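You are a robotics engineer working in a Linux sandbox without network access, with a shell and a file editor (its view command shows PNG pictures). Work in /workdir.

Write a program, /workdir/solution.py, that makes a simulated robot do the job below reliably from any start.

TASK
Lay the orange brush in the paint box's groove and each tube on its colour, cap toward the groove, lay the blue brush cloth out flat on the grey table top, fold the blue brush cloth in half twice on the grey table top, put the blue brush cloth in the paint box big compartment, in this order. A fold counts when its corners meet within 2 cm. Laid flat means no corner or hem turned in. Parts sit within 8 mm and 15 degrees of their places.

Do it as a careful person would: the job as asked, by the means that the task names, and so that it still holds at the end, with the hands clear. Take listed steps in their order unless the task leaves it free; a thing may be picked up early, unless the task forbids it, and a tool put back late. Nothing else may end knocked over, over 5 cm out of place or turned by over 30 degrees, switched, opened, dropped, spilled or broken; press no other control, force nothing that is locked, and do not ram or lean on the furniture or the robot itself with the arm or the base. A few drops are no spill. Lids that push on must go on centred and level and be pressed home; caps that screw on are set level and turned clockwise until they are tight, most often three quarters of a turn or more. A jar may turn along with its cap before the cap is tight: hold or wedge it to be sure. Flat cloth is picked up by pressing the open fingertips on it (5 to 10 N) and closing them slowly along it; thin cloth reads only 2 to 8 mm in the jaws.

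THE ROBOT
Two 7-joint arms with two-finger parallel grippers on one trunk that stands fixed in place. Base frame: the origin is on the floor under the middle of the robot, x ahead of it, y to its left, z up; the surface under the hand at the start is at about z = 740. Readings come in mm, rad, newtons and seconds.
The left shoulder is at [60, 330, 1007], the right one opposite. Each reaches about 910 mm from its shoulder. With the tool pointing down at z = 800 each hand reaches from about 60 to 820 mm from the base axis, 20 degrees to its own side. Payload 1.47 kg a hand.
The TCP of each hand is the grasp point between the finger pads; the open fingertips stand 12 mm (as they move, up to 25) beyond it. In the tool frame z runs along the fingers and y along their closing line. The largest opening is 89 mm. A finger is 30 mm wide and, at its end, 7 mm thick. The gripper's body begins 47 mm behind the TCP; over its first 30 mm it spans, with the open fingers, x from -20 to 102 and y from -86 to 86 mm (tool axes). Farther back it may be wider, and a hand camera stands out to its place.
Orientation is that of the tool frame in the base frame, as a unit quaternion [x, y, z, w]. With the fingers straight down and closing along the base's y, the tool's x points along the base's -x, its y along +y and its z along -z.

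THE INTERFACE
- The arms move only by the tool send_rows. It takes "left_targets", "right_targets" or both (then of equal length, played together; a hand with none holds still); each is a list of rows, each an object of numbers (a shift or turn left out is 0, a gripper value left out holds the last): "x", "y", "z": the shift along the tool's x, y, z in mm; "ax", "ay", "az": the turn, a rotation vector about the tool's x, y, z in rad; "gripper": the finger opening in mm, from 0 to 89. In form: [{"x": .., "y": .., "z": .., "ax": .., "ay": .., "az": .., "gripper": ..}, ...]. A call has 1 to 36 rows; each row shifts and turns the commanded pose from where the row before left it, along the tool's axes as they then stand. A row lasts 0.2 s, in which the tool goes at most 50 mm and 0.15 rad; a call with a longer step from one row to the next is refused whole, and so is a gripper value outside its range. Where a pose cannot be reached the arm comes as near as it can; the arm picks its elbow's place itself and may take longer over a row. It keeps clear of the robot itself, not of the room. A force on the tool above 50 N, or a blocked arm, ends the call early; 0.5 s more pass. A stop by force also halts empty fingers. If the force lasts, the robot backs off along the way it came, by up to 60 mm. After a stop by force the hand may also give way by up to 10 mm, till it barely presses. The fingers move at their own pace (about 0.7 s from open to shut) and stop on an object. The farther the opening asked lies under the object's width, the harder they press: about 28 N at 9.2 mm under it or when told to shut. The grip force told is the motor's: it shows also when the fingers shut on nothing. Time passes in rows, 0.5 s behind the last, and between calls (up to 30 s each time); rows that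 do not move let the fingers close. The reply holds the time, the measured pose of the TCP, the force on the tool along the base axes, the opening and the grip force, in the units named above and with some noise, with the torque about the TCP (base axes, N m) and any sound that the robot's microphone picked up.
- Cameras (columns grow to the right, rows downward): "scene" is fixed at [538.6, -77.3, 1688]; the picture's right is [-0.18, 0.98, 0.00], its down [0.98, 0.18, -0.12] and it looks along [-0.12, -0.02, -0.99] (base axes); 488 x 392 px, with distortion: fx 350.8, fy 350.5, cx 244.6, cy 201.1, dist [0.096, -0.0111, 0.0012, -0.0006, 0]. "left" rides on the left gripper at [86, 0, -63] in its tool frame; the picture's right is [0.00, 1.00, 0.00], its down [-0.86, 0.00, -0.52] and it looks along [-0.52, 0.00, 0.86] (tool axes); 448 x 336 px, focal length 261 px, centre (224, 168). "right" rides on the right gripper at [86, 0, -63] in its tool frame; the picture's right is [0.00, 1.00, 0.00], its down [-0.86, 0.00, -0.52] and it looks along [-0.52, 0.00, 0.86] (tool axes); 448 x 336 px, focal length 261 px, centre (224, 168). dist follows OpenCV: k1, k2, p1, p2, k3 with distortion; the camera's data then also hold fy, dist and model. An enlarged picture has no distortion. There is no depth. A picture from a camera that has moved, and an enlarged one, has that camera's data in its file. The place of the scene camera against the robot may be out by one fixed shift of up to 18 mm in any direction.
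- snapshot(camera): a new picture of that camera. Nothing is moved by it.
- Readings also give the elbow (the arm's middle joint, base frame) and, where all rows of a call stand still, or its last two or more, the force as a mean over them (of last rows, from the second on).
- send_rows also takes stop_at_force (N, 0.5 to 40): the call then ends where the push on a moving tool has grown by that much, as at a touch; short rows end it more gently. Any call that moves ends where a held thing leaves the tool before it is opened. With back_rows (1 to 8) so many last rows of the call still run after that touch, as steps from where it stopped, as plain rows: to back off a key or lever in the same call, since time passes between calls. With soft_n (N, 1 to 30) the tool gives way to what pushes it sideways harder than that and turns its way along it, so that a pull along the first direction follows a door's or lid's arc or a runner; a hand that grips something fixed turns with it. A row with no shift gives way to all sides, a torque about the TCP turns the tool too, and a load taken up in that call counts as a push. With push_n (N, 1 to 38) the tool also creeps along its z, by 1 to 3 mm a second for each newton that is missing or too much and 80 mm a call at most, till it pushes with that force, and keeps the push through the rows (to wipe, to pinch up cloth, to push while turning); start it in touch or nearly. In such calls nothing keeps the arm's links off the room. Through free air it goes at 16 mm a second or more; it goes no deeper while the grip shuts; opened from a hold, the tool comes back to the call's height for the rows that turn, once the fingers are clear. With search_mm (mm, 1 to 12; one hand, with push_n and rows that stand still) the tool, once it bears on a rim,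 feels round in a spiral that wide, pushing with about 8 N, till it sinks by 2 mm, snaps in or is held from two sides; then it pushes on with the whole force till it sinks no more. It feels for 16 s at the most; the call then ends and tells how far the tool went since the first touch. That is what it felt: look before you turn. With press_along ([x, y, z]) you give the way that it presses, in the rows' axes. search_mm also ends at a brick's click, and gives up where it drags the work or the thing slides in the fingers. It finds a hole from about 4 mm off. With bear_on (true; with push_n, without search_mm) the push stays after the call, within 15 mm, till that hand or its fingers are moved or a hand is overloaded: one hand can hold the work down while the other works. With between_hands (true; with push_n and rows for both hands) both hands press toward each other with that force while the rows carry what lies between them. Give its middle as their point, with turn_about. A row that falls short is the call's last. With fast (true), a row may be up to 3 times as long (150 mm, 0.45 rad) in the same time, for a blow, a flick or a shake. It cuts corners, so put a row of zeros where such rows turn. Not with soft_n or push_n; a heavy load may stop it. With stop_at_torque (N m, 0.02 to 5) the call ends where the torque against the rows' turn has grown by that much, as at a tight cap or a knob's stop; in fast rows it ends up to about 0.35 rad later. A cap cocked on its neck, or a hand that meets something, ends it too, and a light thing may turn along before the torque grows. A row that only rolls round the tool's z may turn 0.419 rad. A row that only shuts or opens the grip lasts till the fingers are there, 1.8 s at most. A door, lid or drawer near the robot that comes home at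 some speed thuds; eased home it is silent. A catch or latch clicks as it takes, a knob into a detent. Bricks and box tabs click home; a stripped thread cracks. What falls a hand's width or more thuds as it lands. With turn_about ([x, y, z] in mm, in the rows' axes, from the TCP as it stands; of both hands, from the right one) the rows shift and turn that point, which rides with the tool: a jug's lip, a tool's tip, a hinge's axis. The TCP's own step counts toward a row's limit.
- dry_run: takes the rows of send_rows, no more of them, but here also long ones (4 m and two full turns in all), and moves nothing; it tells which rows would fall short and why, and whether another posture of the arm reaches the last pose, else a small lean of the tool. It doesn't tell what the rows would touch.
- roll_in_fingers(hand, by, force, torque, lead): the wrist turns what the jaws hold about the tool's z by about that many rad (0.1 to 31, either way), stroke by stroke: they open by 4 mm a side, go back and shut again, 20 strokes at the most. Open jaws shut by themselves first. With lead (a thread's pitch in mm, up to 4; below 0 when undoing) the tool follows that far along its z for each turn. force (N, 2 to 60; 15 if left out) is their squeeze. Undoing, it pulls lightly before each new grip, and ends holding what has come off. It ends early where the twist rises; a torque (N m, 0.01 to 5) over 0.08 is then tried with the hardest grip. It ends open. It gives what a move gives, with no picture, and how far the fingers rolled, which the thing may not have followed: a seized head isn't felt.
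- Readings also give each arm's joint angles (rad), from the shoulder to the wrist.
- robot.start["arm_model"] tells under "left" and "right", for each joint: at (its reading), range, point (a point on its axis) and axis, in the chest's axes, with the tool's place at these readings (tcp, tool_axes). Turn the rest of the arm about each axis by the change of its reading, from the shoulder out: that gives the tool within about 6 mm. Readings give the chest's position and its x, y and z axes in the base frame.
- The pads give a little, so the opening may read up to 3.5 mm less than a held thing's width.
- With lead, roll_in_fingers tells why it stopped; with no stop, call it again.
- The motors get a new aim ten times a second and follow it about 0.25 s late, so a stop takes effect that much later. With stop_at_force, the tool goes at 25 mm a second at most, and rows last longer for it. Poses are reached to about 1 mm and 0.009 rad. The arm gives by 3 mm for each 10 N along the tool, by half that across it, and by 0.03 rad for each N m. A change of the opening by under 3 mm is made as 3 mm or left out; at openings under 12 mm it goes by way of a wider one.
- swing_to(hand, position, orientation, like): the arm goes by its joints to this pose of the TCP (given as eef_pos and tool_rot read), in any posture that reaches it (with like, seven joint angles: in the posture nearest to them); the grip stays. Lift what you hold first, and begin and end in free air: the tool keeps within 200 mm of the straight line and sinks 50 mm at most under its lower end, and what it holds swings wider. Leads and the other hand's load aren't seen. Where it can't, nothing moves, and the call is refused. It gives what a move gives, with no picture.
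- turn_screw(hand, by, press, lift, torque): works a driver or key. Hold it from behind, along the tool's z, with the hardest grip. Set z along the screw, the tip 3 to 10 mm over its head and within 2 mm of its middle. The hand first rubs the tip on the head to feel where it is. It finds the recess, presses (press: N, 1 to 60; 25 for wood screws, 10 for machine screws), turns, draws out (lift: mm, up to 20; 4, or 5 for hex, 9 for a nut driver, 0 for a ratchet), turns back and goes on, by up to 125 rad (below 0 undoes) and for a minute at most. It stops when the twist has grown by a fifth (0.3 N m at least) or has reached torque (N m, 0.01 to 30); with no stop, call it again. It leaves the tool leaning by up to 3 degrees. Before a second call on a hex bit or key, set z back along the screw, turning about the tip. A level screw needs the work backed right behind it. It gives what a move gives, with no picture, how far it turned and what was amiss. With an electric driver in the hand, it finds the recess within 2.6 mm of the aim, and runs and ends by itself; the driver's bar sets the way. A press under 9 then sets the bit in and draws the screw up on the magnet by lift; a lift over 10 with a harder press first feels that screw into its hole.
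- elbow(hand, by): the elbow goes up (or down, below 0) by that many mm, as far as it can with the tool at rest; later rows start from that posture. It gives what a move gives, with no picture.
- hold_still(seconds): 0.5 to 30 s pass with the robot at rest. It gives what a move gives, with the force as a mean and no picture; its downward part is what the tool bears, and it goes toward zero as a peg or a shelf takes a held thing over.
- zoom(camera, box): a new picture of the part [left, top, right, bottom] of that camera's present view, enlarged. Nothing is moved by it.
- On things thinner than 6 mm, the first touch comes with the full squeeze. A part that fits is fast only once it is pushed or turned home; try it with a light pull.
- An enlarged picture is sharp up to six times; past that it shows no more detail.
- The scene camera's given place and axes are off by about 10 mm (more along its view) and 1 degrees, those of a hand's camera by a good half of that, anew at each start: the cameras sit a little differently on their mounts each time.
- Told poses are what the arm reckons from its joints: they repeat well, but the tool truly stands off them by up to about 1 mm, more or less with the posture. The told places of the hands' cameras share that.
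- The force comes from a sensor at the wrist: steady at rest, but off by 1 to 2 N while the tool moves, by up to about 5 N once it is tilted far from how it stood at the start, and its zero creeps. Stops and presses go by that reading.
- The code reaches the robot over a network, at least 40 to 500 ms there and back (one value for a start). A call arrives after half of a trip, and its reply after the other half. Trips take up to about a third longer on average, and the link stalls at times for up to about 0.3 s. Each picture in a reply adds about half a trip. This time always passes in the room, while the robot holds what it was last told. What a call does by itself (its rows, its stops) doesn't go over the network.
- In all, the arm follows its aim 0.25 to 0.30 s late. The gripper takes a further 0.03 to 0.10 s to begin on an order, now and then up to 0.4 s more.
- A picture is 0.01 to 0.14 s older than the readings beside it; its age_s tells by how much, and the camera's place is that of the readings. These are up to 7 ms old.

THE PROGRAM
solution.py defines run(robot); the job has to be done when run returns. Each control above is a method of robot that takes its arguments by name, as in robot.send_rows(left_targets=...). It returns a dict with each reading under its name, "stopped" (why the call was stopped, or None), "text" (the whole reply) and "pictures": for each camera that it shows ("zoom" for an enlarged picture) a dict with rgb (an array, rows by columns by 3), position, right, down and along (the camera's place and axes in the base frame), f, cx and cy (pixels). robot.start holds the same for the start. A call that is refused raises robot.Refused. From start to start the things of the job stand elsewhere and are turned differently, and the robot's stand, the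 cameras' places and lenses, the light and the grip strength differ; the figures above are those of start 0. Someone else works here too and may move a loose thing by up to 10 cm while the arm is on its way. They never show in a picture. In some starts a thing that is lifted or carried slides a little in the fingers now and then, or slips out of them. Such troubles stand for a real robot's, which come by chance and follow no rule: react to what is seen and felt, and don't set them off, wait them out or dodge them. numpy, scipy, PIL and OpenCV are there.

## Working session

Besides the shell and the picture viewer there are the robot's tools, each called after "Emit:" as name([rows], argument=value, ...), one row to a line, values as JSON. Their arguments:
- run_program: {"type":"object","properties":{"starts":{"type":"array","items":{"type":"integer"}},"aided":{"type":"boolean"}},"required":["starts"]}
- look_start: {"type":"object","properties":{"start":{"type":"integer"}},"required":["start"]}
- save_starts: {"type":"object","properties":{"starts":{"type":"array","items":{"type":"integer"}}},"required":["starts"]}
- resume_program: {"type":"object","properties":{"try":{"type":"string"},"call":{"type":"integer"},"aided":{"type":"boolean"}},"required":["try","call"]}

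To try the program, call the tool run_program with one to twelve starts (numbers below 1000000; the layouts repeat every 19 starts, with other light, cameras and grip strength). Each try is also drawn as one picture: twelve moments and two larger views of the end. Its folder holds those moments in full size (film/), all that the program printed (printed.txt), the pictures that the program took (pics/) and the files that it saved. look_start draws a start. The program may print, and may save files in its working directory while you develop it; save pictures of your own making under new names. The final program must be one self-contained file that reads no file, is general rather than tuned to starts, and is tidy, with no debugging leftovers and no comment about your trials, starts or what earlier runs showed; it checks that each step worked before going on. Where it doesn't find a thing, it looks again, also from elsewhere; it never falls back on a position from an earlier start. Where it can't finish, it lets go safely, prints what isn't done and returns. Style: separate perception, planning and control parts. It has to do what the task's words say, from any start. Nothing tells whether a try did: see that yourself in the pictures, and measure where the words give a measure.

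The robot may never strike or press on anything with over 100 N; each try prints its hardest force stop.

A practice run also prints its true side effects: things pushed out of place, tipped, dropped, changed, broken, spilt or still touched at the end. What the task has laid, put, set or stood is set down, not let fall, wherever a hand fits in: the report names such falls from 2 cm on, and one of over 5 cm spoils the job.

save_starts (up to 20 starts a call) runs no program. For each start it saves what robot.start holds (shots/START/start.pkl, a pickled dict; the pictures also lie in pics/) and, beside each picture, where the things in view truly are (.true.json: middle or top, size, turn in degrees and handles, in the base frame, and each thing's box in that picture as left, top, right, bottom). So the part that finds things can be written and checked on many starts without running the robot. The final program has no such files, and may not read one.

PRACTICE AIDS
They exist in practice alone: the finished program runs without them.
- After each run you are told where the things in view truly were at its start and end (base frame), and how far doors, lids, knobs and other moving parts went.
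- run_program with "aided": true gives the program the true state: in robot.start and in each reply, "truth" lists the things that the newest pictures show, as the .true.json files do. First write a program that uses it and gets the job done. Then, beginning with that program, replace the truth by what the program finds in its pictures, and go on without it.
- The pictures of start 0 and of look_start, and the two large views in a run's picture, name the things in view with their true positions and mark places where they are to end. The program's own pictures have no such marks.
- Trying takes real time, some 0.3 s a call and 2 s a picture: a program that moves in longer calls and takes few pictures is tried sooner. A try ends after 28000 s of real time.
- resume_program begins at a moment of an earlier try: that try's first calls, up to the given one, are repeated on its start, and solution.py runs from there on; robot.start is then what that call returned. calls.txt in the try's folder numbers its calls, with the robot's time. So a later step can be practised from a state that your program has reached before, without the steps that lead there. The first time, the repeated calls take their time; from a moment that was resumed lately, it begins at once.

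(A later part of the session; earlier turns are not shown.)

```bash
cd /workdir && cat src/f_plan.py
```

```text
# ======================================================================================================================
# Planning
# ======================================================================================================================

HOVER_Z = TABLE_Z + 125.0
TRAVEL_Z = TABLE_Z + 260.0


def lean_matrix(lean):
    return Rotation.from_rotvec([lean[1], -lean[0], 0.0]).as_matrix()


class Pose:
    """A pose of the TCP. The yaw is the heading of the tool's -x with the fingers down, counted on through full turns
    as the wrist does; the lean is the way and angle by which the fingers point off the vertical."""

    def __init__(self, p, yaw, lean=(0.0, 0.0), opening=None):
        self.p = np.array(p, float)
        self.yaw = float(yaw)
        self.lean = np.array(lean, float)
        self.opening = opening

    @property
    def axes(self):
        c, s = heading(self.yaw)
        return lean_matrix(self.lean) @ np.array([[-c, -s, 0.0], [-s, c, 0.0], [0.0, 0.0, -1.0]])

    def at_height(self, z, opening=None):
        return Pose(at(self.p, z), self.yaw, self.lean, opening)

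    def raised(self, dz, opening=None):
        return self.at_height(self.p[2] + dz, opening)

    def toward(self, other, share):
        return Pose(self.p + (other.p - self.p) * share, self.yaw + (other.yaw - self.yaw) * share,
                    self.lean + (other.lean - self.lean) * share, other.opening)


def finger_length(opening):
    """How far the fingertips stand beyond the TCP; they swing on links, and reach farthest when nearly shut."""
    return math.sqrt(55.0 ** 2 - (opening / 2 - 9) ** 2) - 30.04


def wrist_middle(hand, xy):
    """The yaw in the middle of the wrist's range, which is a little under a full turn wide."""
    return angle_of(np.asarray(xy)[:2] - SHOULDER[hand][:2]) + SIDE[hand] * PI


def wrist_yaw(hand, xy, yaw):
    middle = wrist_middle(hand, xy)
    return middle + wrap(yaw - middle)


def reach_lean(hand, p):
    """The least outward lean of the fingers with which the arm reaches a point."""
    out = np.asarray(p)[:2] - SHOULDER[hand][:2]
    for lean in np.arange(0.0, 1.0, 0.02):
        c, s = heading(lean)
        if math.hypot(np.linalg.norm(out) - 247 * s - 76 * c, p[2] + 247 * c - 76 * s - SHOULDER[hand][2]) < 638:
            break
    return unit(out) * lean


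def air_pose(hand, xy, z, yaw, opening=None):
    return Pose(at(xy, z), yaw, reach_lean(hand, at(xy, z)), opening)


def tip_pose(hand, xy, z, yaw, span, lean=(0.0, 0.0), opening=None):
    """The pose that has the middle of the fingertips, span apart, over xy and their lowest edge at z."""
    pose = Pose((0, 0, 0), yaw, reach_lean(hand, at(xy, z + 24)) + lean, opening)
    axes = pose.axes
    pose.p = at(xy, z + abs(axes[2, 0]) * 15 + abs(axes[2, 1]) * (span / 2 + 7)) - axes[:, 2] * finger_length(span)
    return pose


def camera_pose(hand, xy, height, yaw=PI, lean=CAMERA_LEAN):
    """The pose that has the hand's camera that high over a point of the table; at the full lean it looks straight down."""
    pose = Pose((0, 0, 0), wrist_yaw(hand, xy, yaw), -heading(yaw) * lean, OPEN)
    pose.p = at(xy, TABLE_Z + height) - pose.axes @ CAMERA_IN_TOOL
    return pose


def easy_posture(hand, pose):
    """Joint angles with the elbow over the line from the shoulder to the hand, far from the joints' ends."""
    azimuth = angle_of(pose.p[:2] - SHOULDER[hand][:2])
    return [-SIDE[hand] * azimuth, 0.3, 0.0, 1.6, 0.0, 1.4, SIDE[hand] * (pose.yaw - wrist_middle(hand, pose.p))]


def rest_pose(hand, yaw=None):
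    """Out of the other hand's way and of the cameras' view."""
    xy = SHOULDER[hand][:2] + (270, 230 * SIDE[hand])
    middle = wrist_middle(hand, xy)
    return Pose(at(xy, TRAVEL_Z), middle if yaw is None else np.clip(yaw, middle - 2.6, middle + 2.6), opening=OPEN)


def calibration_poses(hand, box):
    """Views of the labels from different heights and sides, after the one from straight above."""
    def over(u, v, height, turn, lean):
        return camera_pose(hand, box.to_base((u, v)), height, box.yaw + turn, lean)

    if hand == "left":
        return [over(-75, -60, 240, PI / 2, 0.25), over(-20, 0, 190, PI, 0.0), over(-75, 60, 240, -PI / 2, 0.25)]
    return [over(-75, 40, 240, -PI / 2, 0.25)]


# ---- The brush and the tubes ----

def part_goal(name, place, box, slots):
    if name == BRUSH:
        return box.moved(GROOVE_U, 0, PI / 2 if wrap(place.yaw - box.yaw) > 0 else -PI / 2)
    return box.moved(SLOT_U, SLOT_V[slots[name]])


def sits_at(name, place, goal, mm, rad):
    return place.near(goal, mm, rad, PI if name == BRUSH else 2 * PI)


def half_length(name):
    return BRUSH_HALF if name == BRUSH else TUBE_HALF


def part_section(name, along):
    """The height of the axis, the half width and the half height along a part that lies on the box's floor."""
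    if name == BRUSH:
        return BRUSH_Z, brush_half_width(along), brush_half_width(along)
    return TUBE_Z + 0.13 * along, tube_half_width(along), np.interp(along, (-47, 0, 34, 40), (1, 8, 12.5, 9))


def part_points(name, place):
    """Points under the middle of a part."""
    along = np.arange(4 - half_length(name), half_length(name) - 4, 2.0)
    return place.to_base(np.vstack([np.c_[along, share * part_section(name, along)[1]] for share in np.linspace(-0.7, 0.7, 5)]))


def part_faces(name, place, points):
    """For points of the plane: where along a part they lie, and the heights of its under and upper side (NaN beside it)."""
    along, across = place.to_own(points).T
    axis, width, height = part_section(name, along)
    depth = np.where((abs(along) < half_length(name)) & (abs(across) < width), height, np.nan)
    depth *= np.sqrt(np.maximum(1 - (across / width) ** 2, 0))
    return along, np.maximum(axis - depth, FLOOR_Z), axis + depth


def box_height(box, points):
    """The height of the box's top surface, or of the table, at points of the plane."""
    u, v = box.to_own(points).T
    out = np.maximum(abs(u) - BOX_HALF[0], abs(v) - BOX_HALF[1])
    rib = (abs(u[:, None] - STRIP_U).min(1) < 1.5) | ((u < STRIP_U[0]) & (abs(v[:, None] - DIVIDER_V).min(1) < 1.5))
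    return np.select([out > 0, out > -BOX_WALL, rib], [TABLE_Z, RIM_Z, RIB_Z], FLOOR_Z)


class Layout:
    """The box and the parts in and round it, as a height map. Of two parts that overlap, the later one is on top."""

    def __init__(self, box, parts):
        self.box = box
        self.parts = {}
        self.rises = {}
        for name, place in parts.items():
            self.rises[name] = self._resting_rise(name, place)
            self.parts[name] = place

    def _resting_rise(self, name, place):
        """How far above the box's floor a part comes to rest on what is under it, as a function of the place along it."""
        points = part_points(name, place)
        along, under, _ = part_faces(name, place, points)
        slopes = np.linspace(-0.4, 0.4, 81)
        middles = (self.height(points) - under - slopes[:, None] * along).max(1)
        best = np.argmin(middles + 5 * abs(slopes))
        return np.poly1d([slopes[best], middles[best]])

    def top(self, name, points):
        along, _, upper = part_faces(name, self.parts[name], points)
        return np.nan_to_num(upper + self.rises[name](along), nan=TABLE_Z)

    def height(self, points, without=None):
        return np.max([box_height(self.box, points)] + [self.top(name, points) for name in self.parts if name != without], 0)

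    def is_free(self, name, place):
        """Whether no other part takes up that place."""
        points = part_points(name, place)
        return np.mean(self.height(points, name) > box_height(self.box, points)) < 0.03

    def is_covered(self, name):
        points = part_points(name, self.parts[name])
        return any(np.mean(self.top(other, points) > self.top(name, points) + 5) > 0.03 for other in self.parts)

    def lowest_tips(self, name, grip, opening, margin):
        """How low the fingertips can go and shut at a grip. A finger is 7 mm thick at its end, and 13 from 8 mm up."""
        lowest = []
        for thickness, above in ((7.0, 0.0), (13.0, 8.0)):
            across = np.linspace(0.3 * opening, opening / 2 + thickness + margin, 12)
            points = grip.to_base(grid(np.linspace(-15 - margin, 15 + margin, 17), np.r_[across, -across]))
            lowest.append(self.height(points, name).max() + 1.5 - above)
        return max(lowest)


class Hold(NamedTuple):
    """Where the fingers' middle stands along a part and where they touch it, how far below its axis their tips go, and
    by how much they may stay higher than that."""
    along: float
    touch: float
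    depth: float
    slack: float


BRUSH_HOLDS = [Hold(along, math.copysign(max(abs(along) - 15, 0), along), 2.5, 2.0) for along in (0, 15, -15, 30, -30, 50, -50)]
TUBE_HOLDS = [Hold(along, along - 15, 2.0, 1.5) for along in (16, 8, 24, 0)] + [Hold(55, 46, 5.0, 3.5)]

# How much wider than the part the fingers open, and how far off its axis they stand. The brush rolls out of a finger's way.
BRUSH_FITS = grid((7, 5), np.arange(-6, 6.1, 1.0))
TUBE_FITS = [(play, share * play) for play, share in grid((12, 8, 5), (0.0, -0.25, 0.25, -0.45, 0.45))]


class Transfer(NamedTuple):
    """How a part is taken, carried and laid down. The fingers may stop on something up to slack above the pose of taking."""
    take: Pose
    slack: float
    opening: float
    width: float
    way: list
    lay: Pose


def plan_transfer(hand, name, layout, goal, misses, crowding):
    """The best way to bring a part to its goal, or None where the fingers have no room. After misses they try another
    hold, and deeper. With some crowding (mm) they may come down on the flanks of other things and wedge them aside."""
    place, rise = layout.parts[name], layout.rises[name]
    holds, fits, liked = (BRUSH_HOLDS, BRUSH_FITS, (0, 0, 50, -50)) if name == BRUSH else (TUBE_HOLDS, TUBE_FITS, (16, 55))
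    options = []
    for hold in holds:
        axis, half_width, _ = part_section(name, hold.touch)
        width, above = 2 * float(half_width), rise(hold.touch)
        deep = axis + above - hold.depth
        lay_cost, spot, lay_tips = min(lay_options(name, layout, goal, hold.along, width), key=lambda option: option[0])
        for play, shift in fits:
            grip = place.moved(hold.along, shift)
            lack = layout.lowest_tips(name, grip, width + play, 1.5) - deep
            if lack <= hold.slack + crowding and wrist_yaws(hand, grip, spot):
                tips = deep + np.clip(lack, -np.clip(above, 0, min(5 + 3 * misses, 12)), hold.slack)
                cost = 0.15 * abs(hold.along - liked[misses % len(liked)]) - 0.5 * play + 0.4 * abs(shift) + max(lack, 0) + lay_cost
                options.append((cost, grip, tips, spot, max(lay_tips, tips - above + 1.0), play, width, deep + hold.slack))
    if not options:
        return None
    _, grip, tips, spot, lay_tips, play, width, highest = min(options, key=lambda option: option[0])
    yaws = wrist_yaws(hand, grip, spot)
    take = air_pose(hand, grip.xy, tips + finger_length(width), yaws[0])
    lay = air_pose(hand, spot.xy, lay_tips + finger_length(width), yaws[1])
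    lift = max(32.0 - rise([-half_length(name), half_length(name)]).min(), 12.0)
    way = carrying_way(hand, layout.box, take, lay, max(take.p[2] + lift, RIM_Z + 4 + finger_length(width)))
    return Transfer(take, max(highest - tips, 1.5) + crowding, width + play, width, way, lay)


def carrying_way(hand, box, take, lay, z):
    """Low, and well inside the box's walls while the hand turns, so that a part that slips neither falls far nor out."""
    u, v = box.to_own(take.toward(lay, 0.6).p)
    clear_v = BOX_HALF[1] - 70 * min(abs(lay.yaw - take.yaw), 1.0)
    turned = air_pose(hand, box.to_base((u, np.clip(v, -clear_v, clear_v))), z, take.toward(lay, 0.8).yaw)
    return [take.at_height(z), turned, lay.at_height(z)]


def wrist_yaws(hand, grip, spot):
    """The yaws for taking and laying a part, both within the wrist's range, or None."""
    for flip in (PI, 0.0):
        yaws = [wrist_yaw(hand, place.xy, place.yaw + flip) for place in (grip, spot)]
        if all(abs(yaw - wrist_middle(hand, place.xy)) < PI - 0.2 for yaw, place in zip(yaws, (grip, spot))):
            return yaws
    return None


def lay_options(name, layout, goal, along, width):
    """(cost, place of the grip, fingertip height): beside a wall a tube is turned a little to make room for a finger."""
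    for aside in (0.0,) if name == BRUSH else (0.0, 5.0, -5.0):
        spot = goal.moved(along, aside, aside / (TUBE_HALF + along) if aside else 0.0)
        tips = max(RIB_Z + 1.5, layout.lowest_tips(name, spot, width + 4, 0.3))
        yield 0.4 * abs(aside) + tips - RIB_Z, spot, tips


def plan_nudge(name, layout, goal):
    """For a part that lies in its own groove or slot but not far enough along: (fingertip track, its height), or None."""
    place, rise = layout.parts[name], layout.rises[name](16.0)
    along, across = goal.to_own(place.xy)
    if not (3 < abs(along) < 30 and abs(across) < 7 and rise < 5 and sits_at(name, place, goal, 31, 0.15)):
        return None
    axis, _, height = part_section(name, 16.0)
    return [place.to_base((16, 0)), place.to_base((16, 0)) - along * goal.axes[0]], axis + height + rise


# ---- The cloth ----

SPINE_X = 410.0


def covers_box(cloth, box, margin=10.0):
    return bool(np.any(np.all(abs(box.to_own(cloth.rim)) < BOX_HALF + margin, axis=1)))


def tracks_off_box(cloth, box):
    """For each hand, where it presses on the cloth beyond the box and where it slides to, so that the cloth comes off."""
    own = box.to_own(cloth.corners)
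    aside = np.clip(cloth.centre[1] - 60, -100, 90) - cloth.centre[1]
    tracks = {}
    for hand, near, far in (("left", NEAR_LEFT, FAR_LEFT), ("right", NEAR_RIGHT, FAR_RIGHT)):
        hem = own[far] - own[near]
        press = own[near] + hem * max(BOX_HALF[0] + 69 - own[near][0], 25) / hem[0] - SIDE[hand] * 45 * left_of(unit(hem))
        tracks[hand] = list(box.to_base([press, press + (max(BOX_HALF[0] + 52 - own[near][0], 0), aside)]))
    return tracks


def folding_place(box):
    """The middle of the flat cloth's near hem: to the right of the box, where both hands reach all of the cloth."""
    y = box.to_base(BOX_HALF * [(1, -1), (-1, -1)])[:, 1].min() - 43 - CLOTH_SIDES[1] / 2
    return np.array([260.0 if y < -230 else 280.0, y])


def is_flat(cloth):
    """Whether the outline is the whole rectangle, with no corner or hem turned in."""
    sides = np.array(CLOTH_SIDES[::-1] * 2)
    return cloth.whole and abs(cloth.lengths - sides).max() < 13 and cloth.gaps.max() < 12 and cloth.area > 0.94 * np.prod(CLOTH_SIDES)


def bezier(points, count):
    points, order = np.array(points, float), len(points) - 1
    return [sum(math.comb(order, i) * t ** i * (1 - t) ** (order - i) * points[i] for i in range(order + 1)) for t in np.linspace(0, 1, count)]


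def tracks_to_spread(cloth, goal):
    """For each hand, a track from a near corner: round the box, then straight toward the robot, which draws the cloth flat."""
    left, right = cloth.inside(NEAR_LEFT, 22, 20), cloth.inside(NEAR_RIGHT, 20, 22)
    start, end = (left + right) / 2, goal + (20, 0)
    bend = (start[0], end[1] - np.clip(start[1] - end[1], -10, 10))
    middles = bezier([start, bend, bend, (max(start[0] - 60, end[0]), end[1])], 5) + [end]
    spans = np.linspace(distance(left, right) / 2, CLOTH_SIDES[1] / 2 - 22.5, len(middles))
    angles = np.linspace(angle_of(left - right), PI / 2, len(middles))
    return {hand: [m + SIDE[hand] * s * heading(a) for m, s, a in zip(middles, spans, angles)] for hand in HANDS}


class Pinch(NamedTuple):
    """How a hand takes up flat cloth: where, along which line and from what opening its fingers shut, and what they
    read at least when they have all the layers. Set on the cloth, two fingers raise a ridge of its top layer alone.
    At an edge, the outer finger stands on the table and pushes all layers up against the inner one, which stays put."""
    hand: str
    held: np.ndarray
    inward: np.ndarray
    yaw: float
    opening: float
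    at_edge: bool
    force: float
    least: float

    def pose(self, opening, dz=0.0):
        xy = self.held - self.at_edge * self.inward * (max(opening, 6.0) / 2 - 3.0)
        lean = self.at_edge * self.inward * math.asin(2.0 / (max(opening, 24.0) + 7))
        return tip_pose(self.hand, xy, TABLE_Z + 3 + dz, self.yaw, self.opening, lean, opening)

    def closing(self):
        poses = [self.pose(opening) for opening in np.r_[np.linspace(self.opening, 0, 9), 0, 0]]
        return [pose.at_height(poses[0].p[2], pose.opening) for pose in poses]


def jaw_yaw(line, near):
    """The yaw, nearest to a given one, at which the fingers shut along a line."""
    return near + wrap(angle_of(line) - PI / 2 - near, PI)


class Handling(NamedTuple):
    """One hand's work on the cloth: the pinch, the way with the cloth in hand, and the way out as the fingers open."""
    pinch: Pinch
    way: list
    out: list


# After a pinched edge has been laid down, the opening fingers go on over it and leave it flat: (ahead, up, lean, opening).
WAY_OUT = ((3, 0, 1, 14), (10, 1, 1, 30), (22, 6, 0.8, 45), (38, 25, 0.4, 45), (38, 100, 0, 45))


def first_fold(cloth):
    """The hands lift the cloth by the middles of its long hems till it hangs doubled, and lay it down toward the robot."""
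    ahead = unit(cloth.side(FAR_LEFT) - cloth.side(NEAR_RIGHT))
    hang = CLOTH_SIDES[0] / 2 - 18
    run = 1.5 * hang

    def handling(hand, middle):
        held = middle + 24 * unit(cloth.centre - middle)
        goal = held + (SPINE_X - cloth.centre[0], 0)
        pinch = Pinch(hand, held, ahead, jaw_yaw(ahead, SIDE[hand] * 1.5 * PI), opening=48, at_edge=False, force=7, least=1.2)

        def pose(on, up, lean=0.0, opening=None):
            return tip_pose(hand, goal + on * ahead, TABLE_Z + up, pinch.yaw, opening or 6, -0.4 * lean * ahead, opening)

        way = [tip_pose(hand, held, TABLE_Z + 0.6 * hang, pinch.yaw, 6), pose(-run - 30, hang + 25), pose(-run, hang),
               pose(-0.45 * run, 0.45 * hang, 0.5), pose(-18, 14, 1), pose(0, 8, 1)]
        return Handling(pinch, way, [pose(on, 8 + up, lean, opening) for on, up, lean, opening in WAY_OUT])

    return {"left": handling("left", cloth.middle(FAR_LEFT)), "right": handling("right", cloth.middle(NEAR_RIGHT))}


def second_fold(cloth):
    """One hand takes both layers of the left hem in the middle, turns them over and lays them on the right hem.
    It turns a little on the way, since the stiffer folded edge takes up more length in the bend."""
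    bite = 52.0
    inward = unit(cloth.side(NEAR_LEFT) - cloth.side(FAR_RIGHT))
    start = cloth.inside(FAR_LEFT, 90, 0) + (bite - 3) * inward
    end = cloth.inside(FAR_RIGHT, 0, 90) - (bite - 1) * inward
    pinch = Pinch("right", start, inward, jaw_yaw(inward, -PI), opening=bite + 11, at_edge=True, force=9, least=3.4)

    def pose(xy, up, share, opening=None):
        return tip_pose("right", xy, TABLE_Z + 10 + up, pinch.yaw + 0.1 * share, opening or 6, -0.75 * share * inward, opening)

    arc = ((0.12, 38), (0.3, 77), (0.5, 90), (0.75, 58), (0.9, 22), (1, 0))
    out = ((3.5, 0, 1, 14), (14, 0.5, 0.8, 35), (26, 1, 0.6, 53), (47, 3, 0.4, 53), (67, 28, 0.2, 53), (47, 90, 0, 53))
    return {"right": Handling(pinch, [pose(start + share * (end - start), up, share) for share, up in arc],
                              [pose(end + on * inward, up, share, opening) for on, up, share, opening in out])}


def carry_to_box(cloth, box, bite=65.0, up=55, twist=0.12, swing=20):
    """The folded cloth is taken by the corner where its folds cross, which ties all layers together. It is drawn low
    over the box's wall, since they would fan out if it hung, and at last along its diagonal, which sets it straight."""
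    corner, tip = cloth.corners[NEAR_LEFT], cloth.corners[FAR_RIGHT]
    inward = unit(tip - corner)
    held = corner + (bite - 3) * inward
    lying = Place(cloth.centre, angle_of(cloth.side(NEAR_RIGHT) - cloth.side(FAR_LEFT)))
    (u0, v0), (u1, v1) = box.to_own(held), lying.to_own(held) + (COMPARTMENT_U + 6, 5)
    turn = wrap(box.yaw - lying.yaw)
    hand = min(HANDS, key=lambda hand: max(distance(p, SHOULDER[hand][:2]) for p in (held, box.to_base((u1, v1)))))
    yaw = jaw_yaw(inward, wrist_middle(hand, box.to_base((u0, v0 / 2))))
    pinch = Pinch(hand, held, inward, yaw, opening=bite + 8, at_edge=True, force=12, least=3.2)

    def pose(u, v, up, twist, lean=0.0, opening=None, on=0.0):
        back = heading(angle_of(inward) + turn + twist)
        return tip_pose(hand, box.to_base((u, v)) - on * back, TABLE_Z + up, yaw + turn + twist, opening or 8, 0.2 * lean * back, opening)

    way = [pose(u0, v0 + 40, up, -turn), pose(COMPARTMENT_U, -190, up, -0.3), pose(COMPARTMENT_U + swing, v1 - 120, up, -0.3),
           pose(u1 + 17, v1 - 15, up - 5, twist), pose(u1, v1, 18, twist, 1)]
    return {hand: Handling(pinch, way, [pose(u1, v1, 18 + up, twist, lean, opening, on) for on, up, lean, opening in WAY_OUT])}
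```

```bash
cd /workdir && cat src/g_control.py
```

```text
# ======================================================================================================================
# Control
# ======================================================================================================================

class Unfinished(Exception):
    """A step cannot be done."""


class Arms:
    """Drives the two hands by poses in the base frame."""

    def __init__(self, robot):
        self.robot = robot
        self.reading = robot.start
        self.aims = {hand: self.pose(hand) for hand in HANDS}

    def pose(self, hand):
        axes = Rotation.from_quat(self.reading[f"{hand}_tool_rot"]).as_matrix()
        p = np.array(self.reading[f"{hand}_eef_pos"], float)
        lean = unit(axes[:2, 2]) * math.acos(min(1.0, -axes[2, 2]))
        yaw = angle_of((lean_matrix(lean).T @ axes)[:, 1]) - PI / 2
        wrist = wrist_middle(hand, p) + SIDE[hand] * self.reading[f"{hand}_joint angles"][6]
        return Pose(p, wrist + wrap(yaw - wrist), lean)

    def opening(self, hand):
        return self.reading[f"{hand}_opening"]

    @staticmethod
    def rows(poses):
        """The steps from each pose to the next, in the tool's axes."""
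        rows = []
        for a, b in zip(poses, poses[1:]):
            step = np.r_[a.axes.T @ (b.p - a.p), Rotation.from_matrix(a.axes.T @ b.axes).as_rotvec()]
            rows.append(dict(zip(("x", "y", "z", "ax", "ay", "az"), step.tolist())))
            if b.opening is not None:
                rows[-1]["gripper"] = float(b.opening)
        return rows

    def play(self, paths, **options):
        """Plays a row for each step of each hand's path. True if nothing stopped them and none fell short."""
        count = max(len(path) for path in paths.values()) - 1
        size = math.ceil(count / math.ceil(count / 36))
        compared = slice(2 if "push_n" in options else 3)
        for first in range(0, count, size):
            parts = {hand: path[first:first + size + 1] for hand, path in paths.items()}
            self.reading = self.robot.send_rows(**{f"{hand}_targets": self.rows(part) for hand, part in parts.items()}, **options)
            done = not self.reading["stopped"] and all(
                distance(self.pose(hand).p[compared], part[-1].p[compared]) < 8 for hand, part in parts.items())
            if not done:
                break
        for hand, path in paths.items():
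            pose, end = self.pose(hand), path[-1]
            there = done and not options and distance(pose.p, end.p) < 2.5 and abs(pose.axes - end.axes).max() < 0.02
            self.aims[hand] = end.raised(0.0) if there else pose
        return done

    def move(self, ways, step=45.0, **options):
        """Takes the hands through their poses together, by at most step mm a row."""
        paths = {hand: [self.aims[hand]] for hand in ways}
        for stage in zip(*ways.values()):
            legs = [(paths[hand], paths[hand][-1], pose) for hand, pose in zip(ways, stage)]
            count = max(max(distance(a.p, b.p) / step, (abs(b.yaw - a.yaw) + distance(a.lean, b.lean)) / 0.14) for _, a, b in legs)
            count = max(1, math.ceil(count - 1e-6))
            for path, a, b in legs:
                path += [a.toward(b, (k + 1) / count) for k in range(count)]
        return self.play(paths, **options)

    def go(self, hand, *poses, step=45.0, **options):
        return self.move({hand: poses}, step, **options)

    def grip(self, hands, openings, **options):
        return self.play({hand: [self.aims[hand]] + [self.aims[hand].raised(0.0, o) for o in openings] for hand in hands}, **options)

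    def is_at(self, hand, goal, mm):
        pose = self.pose(hand)
        return distance(pose.p, goal.p) < mm and abs(pose.axes - goal.axes).max() < 0.015 * mm

    def is_wound(self, hand, twist):
        """Whether the shoulder is near its end, or the upper arm twisted by more than so much."""
        joints = self.reading[f"{hand}_joint angles"]
        return abs(joints[0]) > 2.2 or abs(joints[2]) > twist

    def rise(self, hand):
        """Up to the travelling height, and outward first if the arm is cramped. True if the hand is well clear then."""
        for out in (0, 60):
            here = self.aims[hand]
            xy = here.p[:2] + out * unit(here.p[:2] - SHOULDER[hand][:2])
            self.go(hand, Pose(at(xy, here.p[2] + out / 2), here.yaw, here.lean), air_pose(hand, xy, max(here.p[2], TRAVEL_Z), here.yaw))
            if self.aims[hand].p[2] > TRAVEL_Z - 60:
                return True
        return False

    def unwind(self, hand, goal):
        """Changes the arm's posture high over the table, and comes down to the goal."""
        if not self.rise(hand):
            return
        above = air_pose(hand, goal.p[:2], TRAVEL_Z, goal.yaw) if goal.p[2] < TRAVEL_Z else goal
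        with suppress(self.robot.Refused):
            self.reading = self.robot.swing_to(hand=hand, position=above.p.tolist(), like=easy_posture(hand, above),
                                               orientation=Rotation.from_matrix(above.axes).as_quat().tolist())
        self.aims[hand] = self.pose(hand)
        self.go(hand, goal)

    def route(self, hand, goal):
        """The way to a goal above all that lies on the table."""
        here = self.aims[hand]
        up = air_pose(hand, here.p[:2], HOVER_Z, here.yaw) if here.p[2] < HOVER_Z - 10 else here
        return [up, goal.at_height(max(goal.p[2], HOVER_Z), goal.opening), goal]

    def travel(self, goals, twist=PI):
        """Takes the hands to their goals. True if they got there."""
        for _ in range(2):
            self.move({hand: self.route(hand, goal) for hand, goal in goals.items()})
            if all(self.is_at(hand, goal, 2.5) for hand, goal in goals.items()):
                break
        for hand, goal in goals.items():
            if self.is_wound(hand, twist) or not self.is_at(hand, goal, 6):
                self.unwind(hand, goal)
        return all(self.is_at(hand, goal, 6) for hand, goal in goals.items())

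    def hover(self, goals, twist=PI):
        """Takes the hands to where their work begins, after an idle one has made way."""
        self.rest(*(hand for hand in HANDS if hand not in goals))
        if not self.travel(goals, twist):
            self.rest(*goals)
            if not self.travel(goals, twist):
                raise Unfinished("the hands cannot get there")

    def rest(self, *hands):
        goals = {hand: rest_pose(hand, self.aims[hand].yaw) for hand in hands}
        goals = {hand: goal for hand, goal in goals.items() if distance(goal.p, self.aims[hand].p) > 10}
        if goals:
            self.travel(goals)

    def set_down(self, hands):
        """Lowers what the hands still hold, where they are, and lets go of it."""
        for hand in hands:
            if self.reading[f"{hand}_finger_force"] > 5 and self.opening(hand) > 1.2:
                self.go(hand, self.aims[hand].at_height(TABLE_Z + 35), step=5, stop_at_force=4)
                self.let_go(hand, min(self.opening(hand) + 12, OPEN))

    def clear(self):
        self.set_down(HANDS)
        self.rest(*HANDS)

    # ---- The brush and the tubes ----

    def take(self, hand, plan, aside=0.0):
        """From above a part: down round it, grip and lift. True if it is in the fingers."""
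        pose = Pose(plan.take.p + aside * plan.take.axes[:, 1], plan.take.yaw, plan.take.lean)
        self.go(hand, pose.raised(45, plan.opening), pose.at_height(max(pose.p[2] + 16, RIM_Z + 30)), step=20)
        if not self.go(hand, pose, step=4, stop_at_force=4) and self.pose(hand).p[2] > pose.p[2] + plan.slack:
            self.go(hand, pose.raised(45), step=20)
            return False
        self.grip([hand], [plan.width, plan.width - 9.5, plan.width - 9.5])
        if not self.holds(hand, plan):
            self.let_go(hand, plan.opening)
            return False
        return self.go(hand, plan.way[0], step=12) and self.holds(hand, plan)

    def holds(self, hand, plan):
        return plan.width - 6.5 < self.opening(hand) < plan.width + 9

    def lay(self, hand, plan):
        """Carries the part to its place and sets it down; if the way is barred, it is set down there."""
        arrived = self.go(hand, *plan.way[1:], step=30)
        if self.holds(hand, plan):
            self.go(hand, plan.lay if arrived else self.aims[hand].at_height(plan.lay.p[2]), step=5, stop_at_force=5)
        self.let_go(hand, max(self.opening(hand), plan.width) + 4.5)

    def let_go(self, hand, opening):
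        self.grip([hand], [opening, opening])
        self.go(hand, self.aims[hand].raised(45), step=15)

    def slide(self, tracks, yaws, step, top=TABLE_Z, force=5):
        """From above the tracks' starts: presses the shut fingers on what lies there and draws it along them."""
        def touching(hand, xy, dz):
            return tip_pose(hand, xy, top + dz, yaws[hand], 0.0, opening=0.0)

        self.move({hand: [touching(hand, track[0], 35)] for hand, track in tracks.items()}, 25)
        self.move({hand: [touching(hand, track[0], 4)] for hand, track in tracks.items()}, 12)
        self.grip(tracks, [0] * 4, push_n=force)
        dz = {hand: self.aims[hand].p[2] - touching(hand, track[0], 0).p[2] for hand, track in tracks.items()}
        self.move({hand: [touching(hand, xy, dz[hand]) for xy in track[1:]] for hand, track in tracks.items()}, step, push_n=force)
        self.move({hand: [air_pose(hand, self.aims[hand].p[:2], HOVER_Z, yaws[hand])] for hand in tracks}, 30)

    # ---- The cloth ----

    def pinch(self, pinches, harder):
        """From above the cloth: presses on it, shuts slowly and lifts a little. True if every hand has its layers."""
        force = max(pinch.force for pinch in pinches.values()) + harder
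        self.move({hand: [pinch.pose(pinch.opening, 35)] for hand, pinch in pinches.items()}, 25)
        self.move({hand: [pinch.pose(pinch.opening, 4)] for hand, pinch in pinches.items()}, 12)
        self.grip(pinches, [None] * 5, push_n=force)
        self.play({hand: pinch.closing() for hand, pinch in pinches.items()}, push_n=force)
        self.move({hand: [self.aims[hand].raised(15)] for hand in pinches}, 8)
        if self.has_cloth(pinches):
            return True
        self.move({hand: [self.aims[hand].raised(-8)] for hand in pinches}, 8)
        self.move({hand: [pinch.pose(opening, up) for opening, up in ((20, 6), (35, 6), (pinch.opening, 8), (pinch.opening, 60))]
                   for hand, pinch in pinches.items()}, 12)
        return False

    def has_cloth(self, pinches):
        return all(self.opening(hand) > pinch.least for hand, pinch in pinches.items())

    def handle(self, work):
        """With the cloth in hand: brings it to its place and lets go."""
        self.move({hand: handling.way for hand, handling in work.items()}, 14)
        if all(self.is_at(hand, handling.way[-1], 40) for hand, handling in work.items()):
            self.move({hand: handling.out for hand, handling in work.items()}, 12)
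        self.set_down(work)
```

```bash
cd /workdir && cat src/h_job.py; cat dev/build.sh; cat dev/wrap.py
```

```text
# ======================================================================================================================
# The job
# ======================================================================================================================

WORK_AREA = ((560.0, 0.0), 450.0)


class Job:
    def __init__(self, robot):
        self.arms = Arms(robot)
        self.eyes = Eyes(robot)
        self.box = None
        self.slots = None
        self.parts = {}
        self.lifted_at = Counter()
        self.misses = Counter()
        self.cloth = None

    # ---- Looking ----

    def look_down(self, hand, xy, height):
        self.arms.rest(*(other for other in HANDS if other != hand))
        self.arms.travel({hand: camera_pose(hand, np.clip(xy, (380, -550), (680, 550)), height)})
        return self.eyes.look(hand)

    def look_round(self):
        self.arms.rest(*HANDS)
        return self.eyes.look("scene")

    def search_box(self):
        """A rough place of the box, from the scene camera or else from a hand over one place after another."""
        view = self.look_round()
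        box = find_box(view, *WORK_AREA, turns(4))
        if box:
            self.eyes.balanced(view, box)
        for hand, y in (("left", 150), ("left", 350), ("right", -50), ("right", -250)):
            box = box or find_box(self.look_down(hand, (400, y), 520), (450, y), 220, turns(4))
        if not box:
            raise Unfinished("the paint box is not to be seen")
        return box

    def approach_box(self, hand, guess):
        """A view of the box from straight above and its rough place in that view, or None."""
        for offset, height in (((-40, 0), 430), ((-25, 20), 400), ((-55, -25), 480)):
            view = self.look_down(hand, guess.to_base(offset), height)
            box = find_box(view, guess.xy, 140, turns(2, guess.yaw, 0.3))
            if box and distance(box.xy, guess.xy) < 50:
                return self.eyes.balanced(view, box), box
            guess = box or guess
        return None

    def survey(self):
        """Finds the box, reads its labels, and learns from it how the hands' cameras sit on their mounts."""
        for _ in range(3):
            guess, views, guesses, slots = self.search_box(), [], [], None
            for hand in HANDS[::-1]:
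                found = self.approach_box(hand, guess)
                if not found:
                    break
                view, guess = found
                slots = slots or read_labels(view, guess)
                views.append(view)
                for pose in calibration_poses(hand, guess):
                    self.arms.travel({hand: pose})
                    views.append(self.eyes.look(hand))
                guesses += [guess] * (len(views) - len(guesses))
            if found and slots:
                box, mounts, misfit = calibrate(views, guesses, slots)
                if misfit < 1.6:
                    self.box, self.slots = box, slots
                    self.eyes.mounts.update(mounts)
                    return
        raise Unfinished("the paint box is not plain to see")

    def see_box(self, offset=(-25, 0), height=410):
        """Follows the box, wherever it may have been moved, and gives a view of it from straight above."""
        for attempt in range(4):
            view = self.look_down("left", self.box.to_base(offset), height + 25 * attempt)
            box = fit_box(view, self.box)
            if not box:
                rough = find_box(view, self.box.xy, 140, turns(2, self.box.yaw, 0.6))
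                box = rough and fit_box(view, rough)
                self.box = box or rough or (self.search_box() if attempt else self.box)
            if box and distance(view.position[:2], box.to_base(offset)) < 60:
                self.box = box
                return view
        raise Unfinished("the paint box is not plain to see")

    def see_layout(self):
        """The box and the parts; one that is missing is looked for from two more places."""
        self.parts = {}
        for offset, height in (((-25, 0), 410), ((20, 30), 460), ((-60, -30), 370)):
            view = self.see_box(offset, height)
            for name in COLOURS + (BRUSH,):
                others = [place for other, place in self.parts.items() if BRUSH not in (name, other)]
                place = self.parts.get(name) or find_part(view, name, self.box.xy, 230, others)
                if place:
                    self.parts[name] = place
            if len(self.parts) == len(PATTERNS):
                break
        return Layout(self.box, dict(sorted(self.parts.items(), key=lambda part: self.lifted_at[part[0]])))

    def see_cloth(self, hand, xy):
        """Finds the cloth from straight above: first at xy, then where some of it shows."""
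        for attempt in range(3):
            view = self.look_down(hand, xy, 520 + 30 * attempt)
            cloth = find_cloth(view, xy, 400)
            if cloth and (cloth.whole or attempt):
                self.cloth = cloth
                return cloth
            cloth = cloth or find_cloth(self.look_round(), WORK_AREA[0], 700)
            xy = cloth.centre if cloth else xy + (0, -200)
        raise Unfinished("the cloth is not to be seen")

    def reach_cloth(self, hand, plan):
        """Brings the hands over the cloth by plan(cloth) -> (work, poses), and plans anew if it has been moved meanwhile."""
        settled = False
        for _ in range(4):
            cloth = self.cloth
            work, poses = plan(cloth)
            self.arms.hover(poses, twist=0.9)
            if settled or all(cloth.still_there(self.eyes.look(looking)) for looking in poses):
                return work
            settled = distance(self.see_cloth(hand, cloth.centre).centre, cloth.centre) < 8
        raise Unfinished("the cloth does not keep still")

    # ---- The brush and the tubes ----

    def uncover(self):
        """Slides the cloth off the box, where it hides the brush."""
        self.see_cloth("left", self.box.to_base((200, -20)))
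        for _ in range(3):
            if not covers_box(self.cloth, self.box):
                return
            self.slide_cloth("left", lambda cloth: tracks_off_box(cloth, self.box), {"left": PI, "right": 0.4 - PI}, 12)
            self.see_cloth("left", (680, 60))
        if covers_box(self.cloth, self.box):
            raise Unfinished("the cloth stays on the box")

    def goals(self):
        return {name: part_goal(name, place, self.box, self.slots) for name, place in self.parts.items()}

    def misplaced(self, mm, rad):
        """The parts that are not seen at their places: the brush first, then the tubes from the walls inward."""
        goals = self.goals()
        order = [BRUSH] + sorted(COLOURS, key=lambda colour: -abs(SLOT_V[self.slots[colour]]))
        return [name for name in order if name not in goals or not sits_at(name, self.parts[name], goals[name], mm, rad)]

    def transfer(self, name, layout, crowding=0.0):
        """One try at carrying a part to its place. False if the fingers have no room at it."""
        goal, misses = self.goals()[name], self.misses[name]
        plan = plan_transfer("left", name, layout, goal, misses, crowding)
        if not plan:
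            return False
        self.arms.hover({"left": plan.take.at_height(HOVER_Z + 5, OPEN)})
        finer = confirm_part(self.eyes.look("left"), name, self.parts[name])
        if finer:
            layout.parts[name] = finer
            plan = plan_transfer("left", name, layout, goal, misses, crowding) or plan
        self.misses[name] += 1
        if (finer or misses) and self.arms.take("left", plan, (0.0, 1.5, -1.5)[misses % 3]):
            self.arms.lay("left", plan)
            self.lifted_at[name], self.misses[name] = self.arms.reading["time_s"], 0
        return True

    def nudge(self, name, layout):
        """One try at drawing a part along its groove or slot. False if it does not lie there."""
        goal = self.goals()[name]
        plan = plan_nudge(name, layout, goal)
        if not plan:
            return False
        track, top = plan
        yaw = jaw_yaw(goal.axes[0], wrist_middle("left", goal.xy))
        self.arms.hover({"left": air_pose("left", track[0], HOVER_Z, yaw, 0)})
        self.arms.slide({"left": track}, {"left": yaw}, 3, top, 3)
        return True

    def stow_parts(self):
        """Looks, and does the safest thing that helps, till all parts are at their places."""
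        attempts = Counter()
        while True:
            layout, goals = self.see_layout(), self.goals()
            todo = [name for name in self.misplaced(6.0, 0.17) if name in goals and attempts[name] < 10
                    and layout.is_free(name, goals[name]) and not layout.is_covered(name)]
            todo.sort(key=lambda name: self.misses[name] // 2)
            ways = (self.transfer, self.nudge, partial(self.transfer, crowding=8.0))
            tried = next((name for way in ways for name in todo if way(name, layout)), None)
            if not tried:
                break
            attempts[tried] += 1
        self.check_parts()

    def check_parts(self):
        wrong = self.misplaced(8.0, math.radians(15))
        if wrong:
            raise Unfinished("not at its place: " + ", ".join(wrong))

    # ---- The cloth ----

    def slide_cloth(self, looking_hand, plan_tracks, yaws, step):
        def plan(cloth):
            tracks = plan_tracks(cloth)
            return tracks, {hand: air_pose(hand, tracks[hand][0], HOVER_Z, yaws[hand], OPEN) for hand in HANDS}

        self.arms.slide(self.reach_cloth(looking_hand, plan), yaws, step)

    def lay_flat(self):
        goal = folding_place(self.box)
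        self.see_cloth("left", self.cloth.centre)
        self.slide_cloth("left", lambda cloth: tracks_to_spread(cloth, goal), {"left": 1.5 * PI - 0.5, "right": -0.5 * PI}, 20)
        if not is_flat(self.see_cloth("right", goal + (180, 0))):
            print("NOTE not flat")

    def handle_cloth(self, plan_work):
        """Does plan_work(cloth) -> {hand: handling}; a pinch that fails is tried again, and harder."""
        def plan(cloth):
            work = plan_work(cloth)
            return work, {hand: w.pinch.pose(w.pinch.opening).at_height(HOVER_Z, OPEN) for hand, w in work.items()}

        for harder in (0, 2, 3):
            work = self.reach_cloth("right", plan)
            if self.arms.pinch({hand: w.pinch for hand, w in work.items()}, harder):
                return self.arms.handle(work)
            self.see_cloth("right", self.cloth.centre)
        raise Unfinished("the fingers get no hold of the cloth")

    def fold_once(self):
        self.handle_cloth(first_fold)
        self.see_cloth("right", np.array([SPINE_X + 80, self.cloth.centre[1]]))

    def fold_again(self):
        self.handle_cloth(second_fold)
        self.see_cloth("right", self.cloth.centre - (0, 70))

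    def put_in_box(self):
        self.see_box()
        self.handle_cloth(lambda cloth: carry_to_box(cloth, self.box))
        self.see_cloth("left", self.box.to_base((COMPARTMENT_U, 0)))
        self.see_layout()
        self.check_parts()


def run(robot):
    job = Job(robot)
    steps = [("finding the paint box", job.survey),
             ("drawing the cloth off the box", job.uncover),
             ("laying the brush and the tubes in their places", job.stow_parts),
             ("laying the cloth flat", job.lay_flat),
             ("folding the cloth in half", job.fold_once),
             ("folding it in half again", job.fold_again),
             ("putting the cloth in the big compartment", job.put_in_box)]
    try:
        while steps:
            steps[0][1]()
            steps.pop(0)
        print("Done.")
    except (Unfinished, robot.Refused) as trouble:
        print(f"Stopped: {trouble}. Not done: {'; '.join(name for name, _ in steps)}.")
    job.arms.clear()
#!/bin/bash
# build.sh [extra files]: solution.py = src + wrapper + extras ; build.sh final: src alone
cd /workdir
if [ "$1" = final ]; then cat src/*.py > solution.py; else cat src/*.py dev/wrap.py "$@" > solution.py; fi
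python -c "import ast;ast.parse(open('/workdir/solution.py').read())" && wc -l solution.py


# ---------------- development wrapper ----------------
import pickle, sys, traceback, time
np.set_printoptions(precision=1, suppress=True, linewidth=220)
_log = open('log.txt', 'w')
def print(*a):
    _log.write(' '.join(map(str, a)) + '\n'); _log.flush()
def _stack():
    f = sys._getframe(2); names = []
    while f and len(names) < 6:
        if not f.f_code.co_name.startswith(('_', '<')): names.append(f.f_code.co_name)
        f = f.f_back
    return names
class Spy:
    def __init__(s, r): s.r = r; s.start = r.start; s.Refused = r.Refused; s.n = 0; s.truth = None; s.t = 0
    def __getattr__(s, name):
        def call(**kw):
            r = getattr(s.r, name)(**kw); s.n += 1; st = _stack(); s.t = r.get('time_s', s.t)
            if name in ('snapshot', 'zoom'):
                pic = r['pictures']['zoom' if name == 'zoom' else kw['camera']]; s.truth = r.get('truth')
                tag = '-'.join([n for n in st if n not in ('look', 'look_down', 'look_round', 'run', 'main', 'call')][:3])
                pickle.dump(dict(pic=pic, truth=s.truth, mounts=JOB[0].eyes.mounts, balances=JOB[0].eyes.balances), open(f"p{s.n:03d}_{kw['camera']}_{tag}.pkl", 'wb'))
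                print(f'[{s.n}] PIC', kw['camera'], tag)
            elif name == 'send_rows':
                hs = [h for h in HANDS if h + '_targets' in kw]
                print(f"[{s.n}] t={s.t} {'/'.join(st[1:4])}", *[f"{h[0]} {r[h+'_eef_pos']} F={r[h+'_wrist_force']} o={r[h+'_opening']} j={np.round(r[h+'_joint angles'][:3],1)}" for h in hs])
                if r['stopped']: print('   STOP', r['stopped'][:140])
                for l in r['text'].split('\n'):
                    if 'short' in l or 'sound' in l.lower(): print('   SHORT', l[:200])
            else: print(f'[{s.n}] SWING', name, kw.get('hand'), st[1:5], r[kw['hand'] + '_joint angles'], r['stopped'])
            return r
        return call
JOB = []; SPY = []
_init = Job.__init__
def _job_init(self, robot):
    _init(self, robot); JOB.append(self)
Job.__init__ = _job_init
def _true(name):
    for t in SPY[0].truth or []:
        if t['name'] == name: return t
_fc = find_cloth
def find_cloth(view, *a, **k):
    c = _fc(view, *a, **k); t = _true('blue brush cloth')
    if c is not None:
        print('CLOTH', c.corners.round().astype(int).tolist(), 'len', c.lengths, 'gaps', c.gaps, 'area', round(c.area / np.prod(CLOTH_SIDES), 3), c.whole)
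    if t:
        C = np.array(t['own_corners'])
        print('TRUE ', C.astype(int).tolist(), t['top_z'], t['lies_open'], {f'{i}{j}': (round(distance(C[i, :2], C[j, :2])), round(distance(C[i], C[j]))) for i in range(4) for j in range(i + 1, 4) if distance(C[i], C[j]) < 100})
    return c
_cal = calibrate
def calibrate(*a):
    r = _cal(*a); print('CAL', r[0].xy, round(math.degrees(r[0].yaw), 2), round(r[2], 2)); return r
_hc = Arms.has_cloth
def _has(self, p):
    for h in p: print('PINCH', h, 0, self.opening(h))
    return _hc(self, p)
Arms.has_cloth = _has
_st = Cloth.still_there
def _still(self, v, *a, **k):
    r = _st(self, v, *a, **k)
    if not r: print('NOTE not still there', v.camera)
    return r
Cloth.still_there = _still
_cp = confirm_part
def confirm_part(v, n, p):
    r = _cp(v, n, p)
    if r is None: print('NOTE unconfirmed', n)
    return r
_sl = Job.see_layout
def _see_layout(self, *a, **k):
    L = _sl(self, *a, **k); out = []
    for n, p in self.parts.items():
        t = _true('orange brush' if n == BRUSH else n + ' small tube')
        out.append(f"{n}:{p.xy.round().astype(int).tolist()},{math.degrees(wrap(p.yaw)):.0f}" + (f" e{(p.xy - t['centre'][:2]).round().astype(int).tolist()}" if t else ''))
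    print('LAYOUT', self.box.xy, f'{math.degrees(self.box.yaw):.1f}', ' '.join(out).replace(', ', ','))
    return L
Job.see_layout = _see_layout
_run = run
def run(robot):
    spy = Spy(robot); SPY.append(spy)
    try: globals().get('experiment', _run)(spy)
    except Exception: print('CRASH', traceback.format_exc())
    print('END t', spy.t)
```

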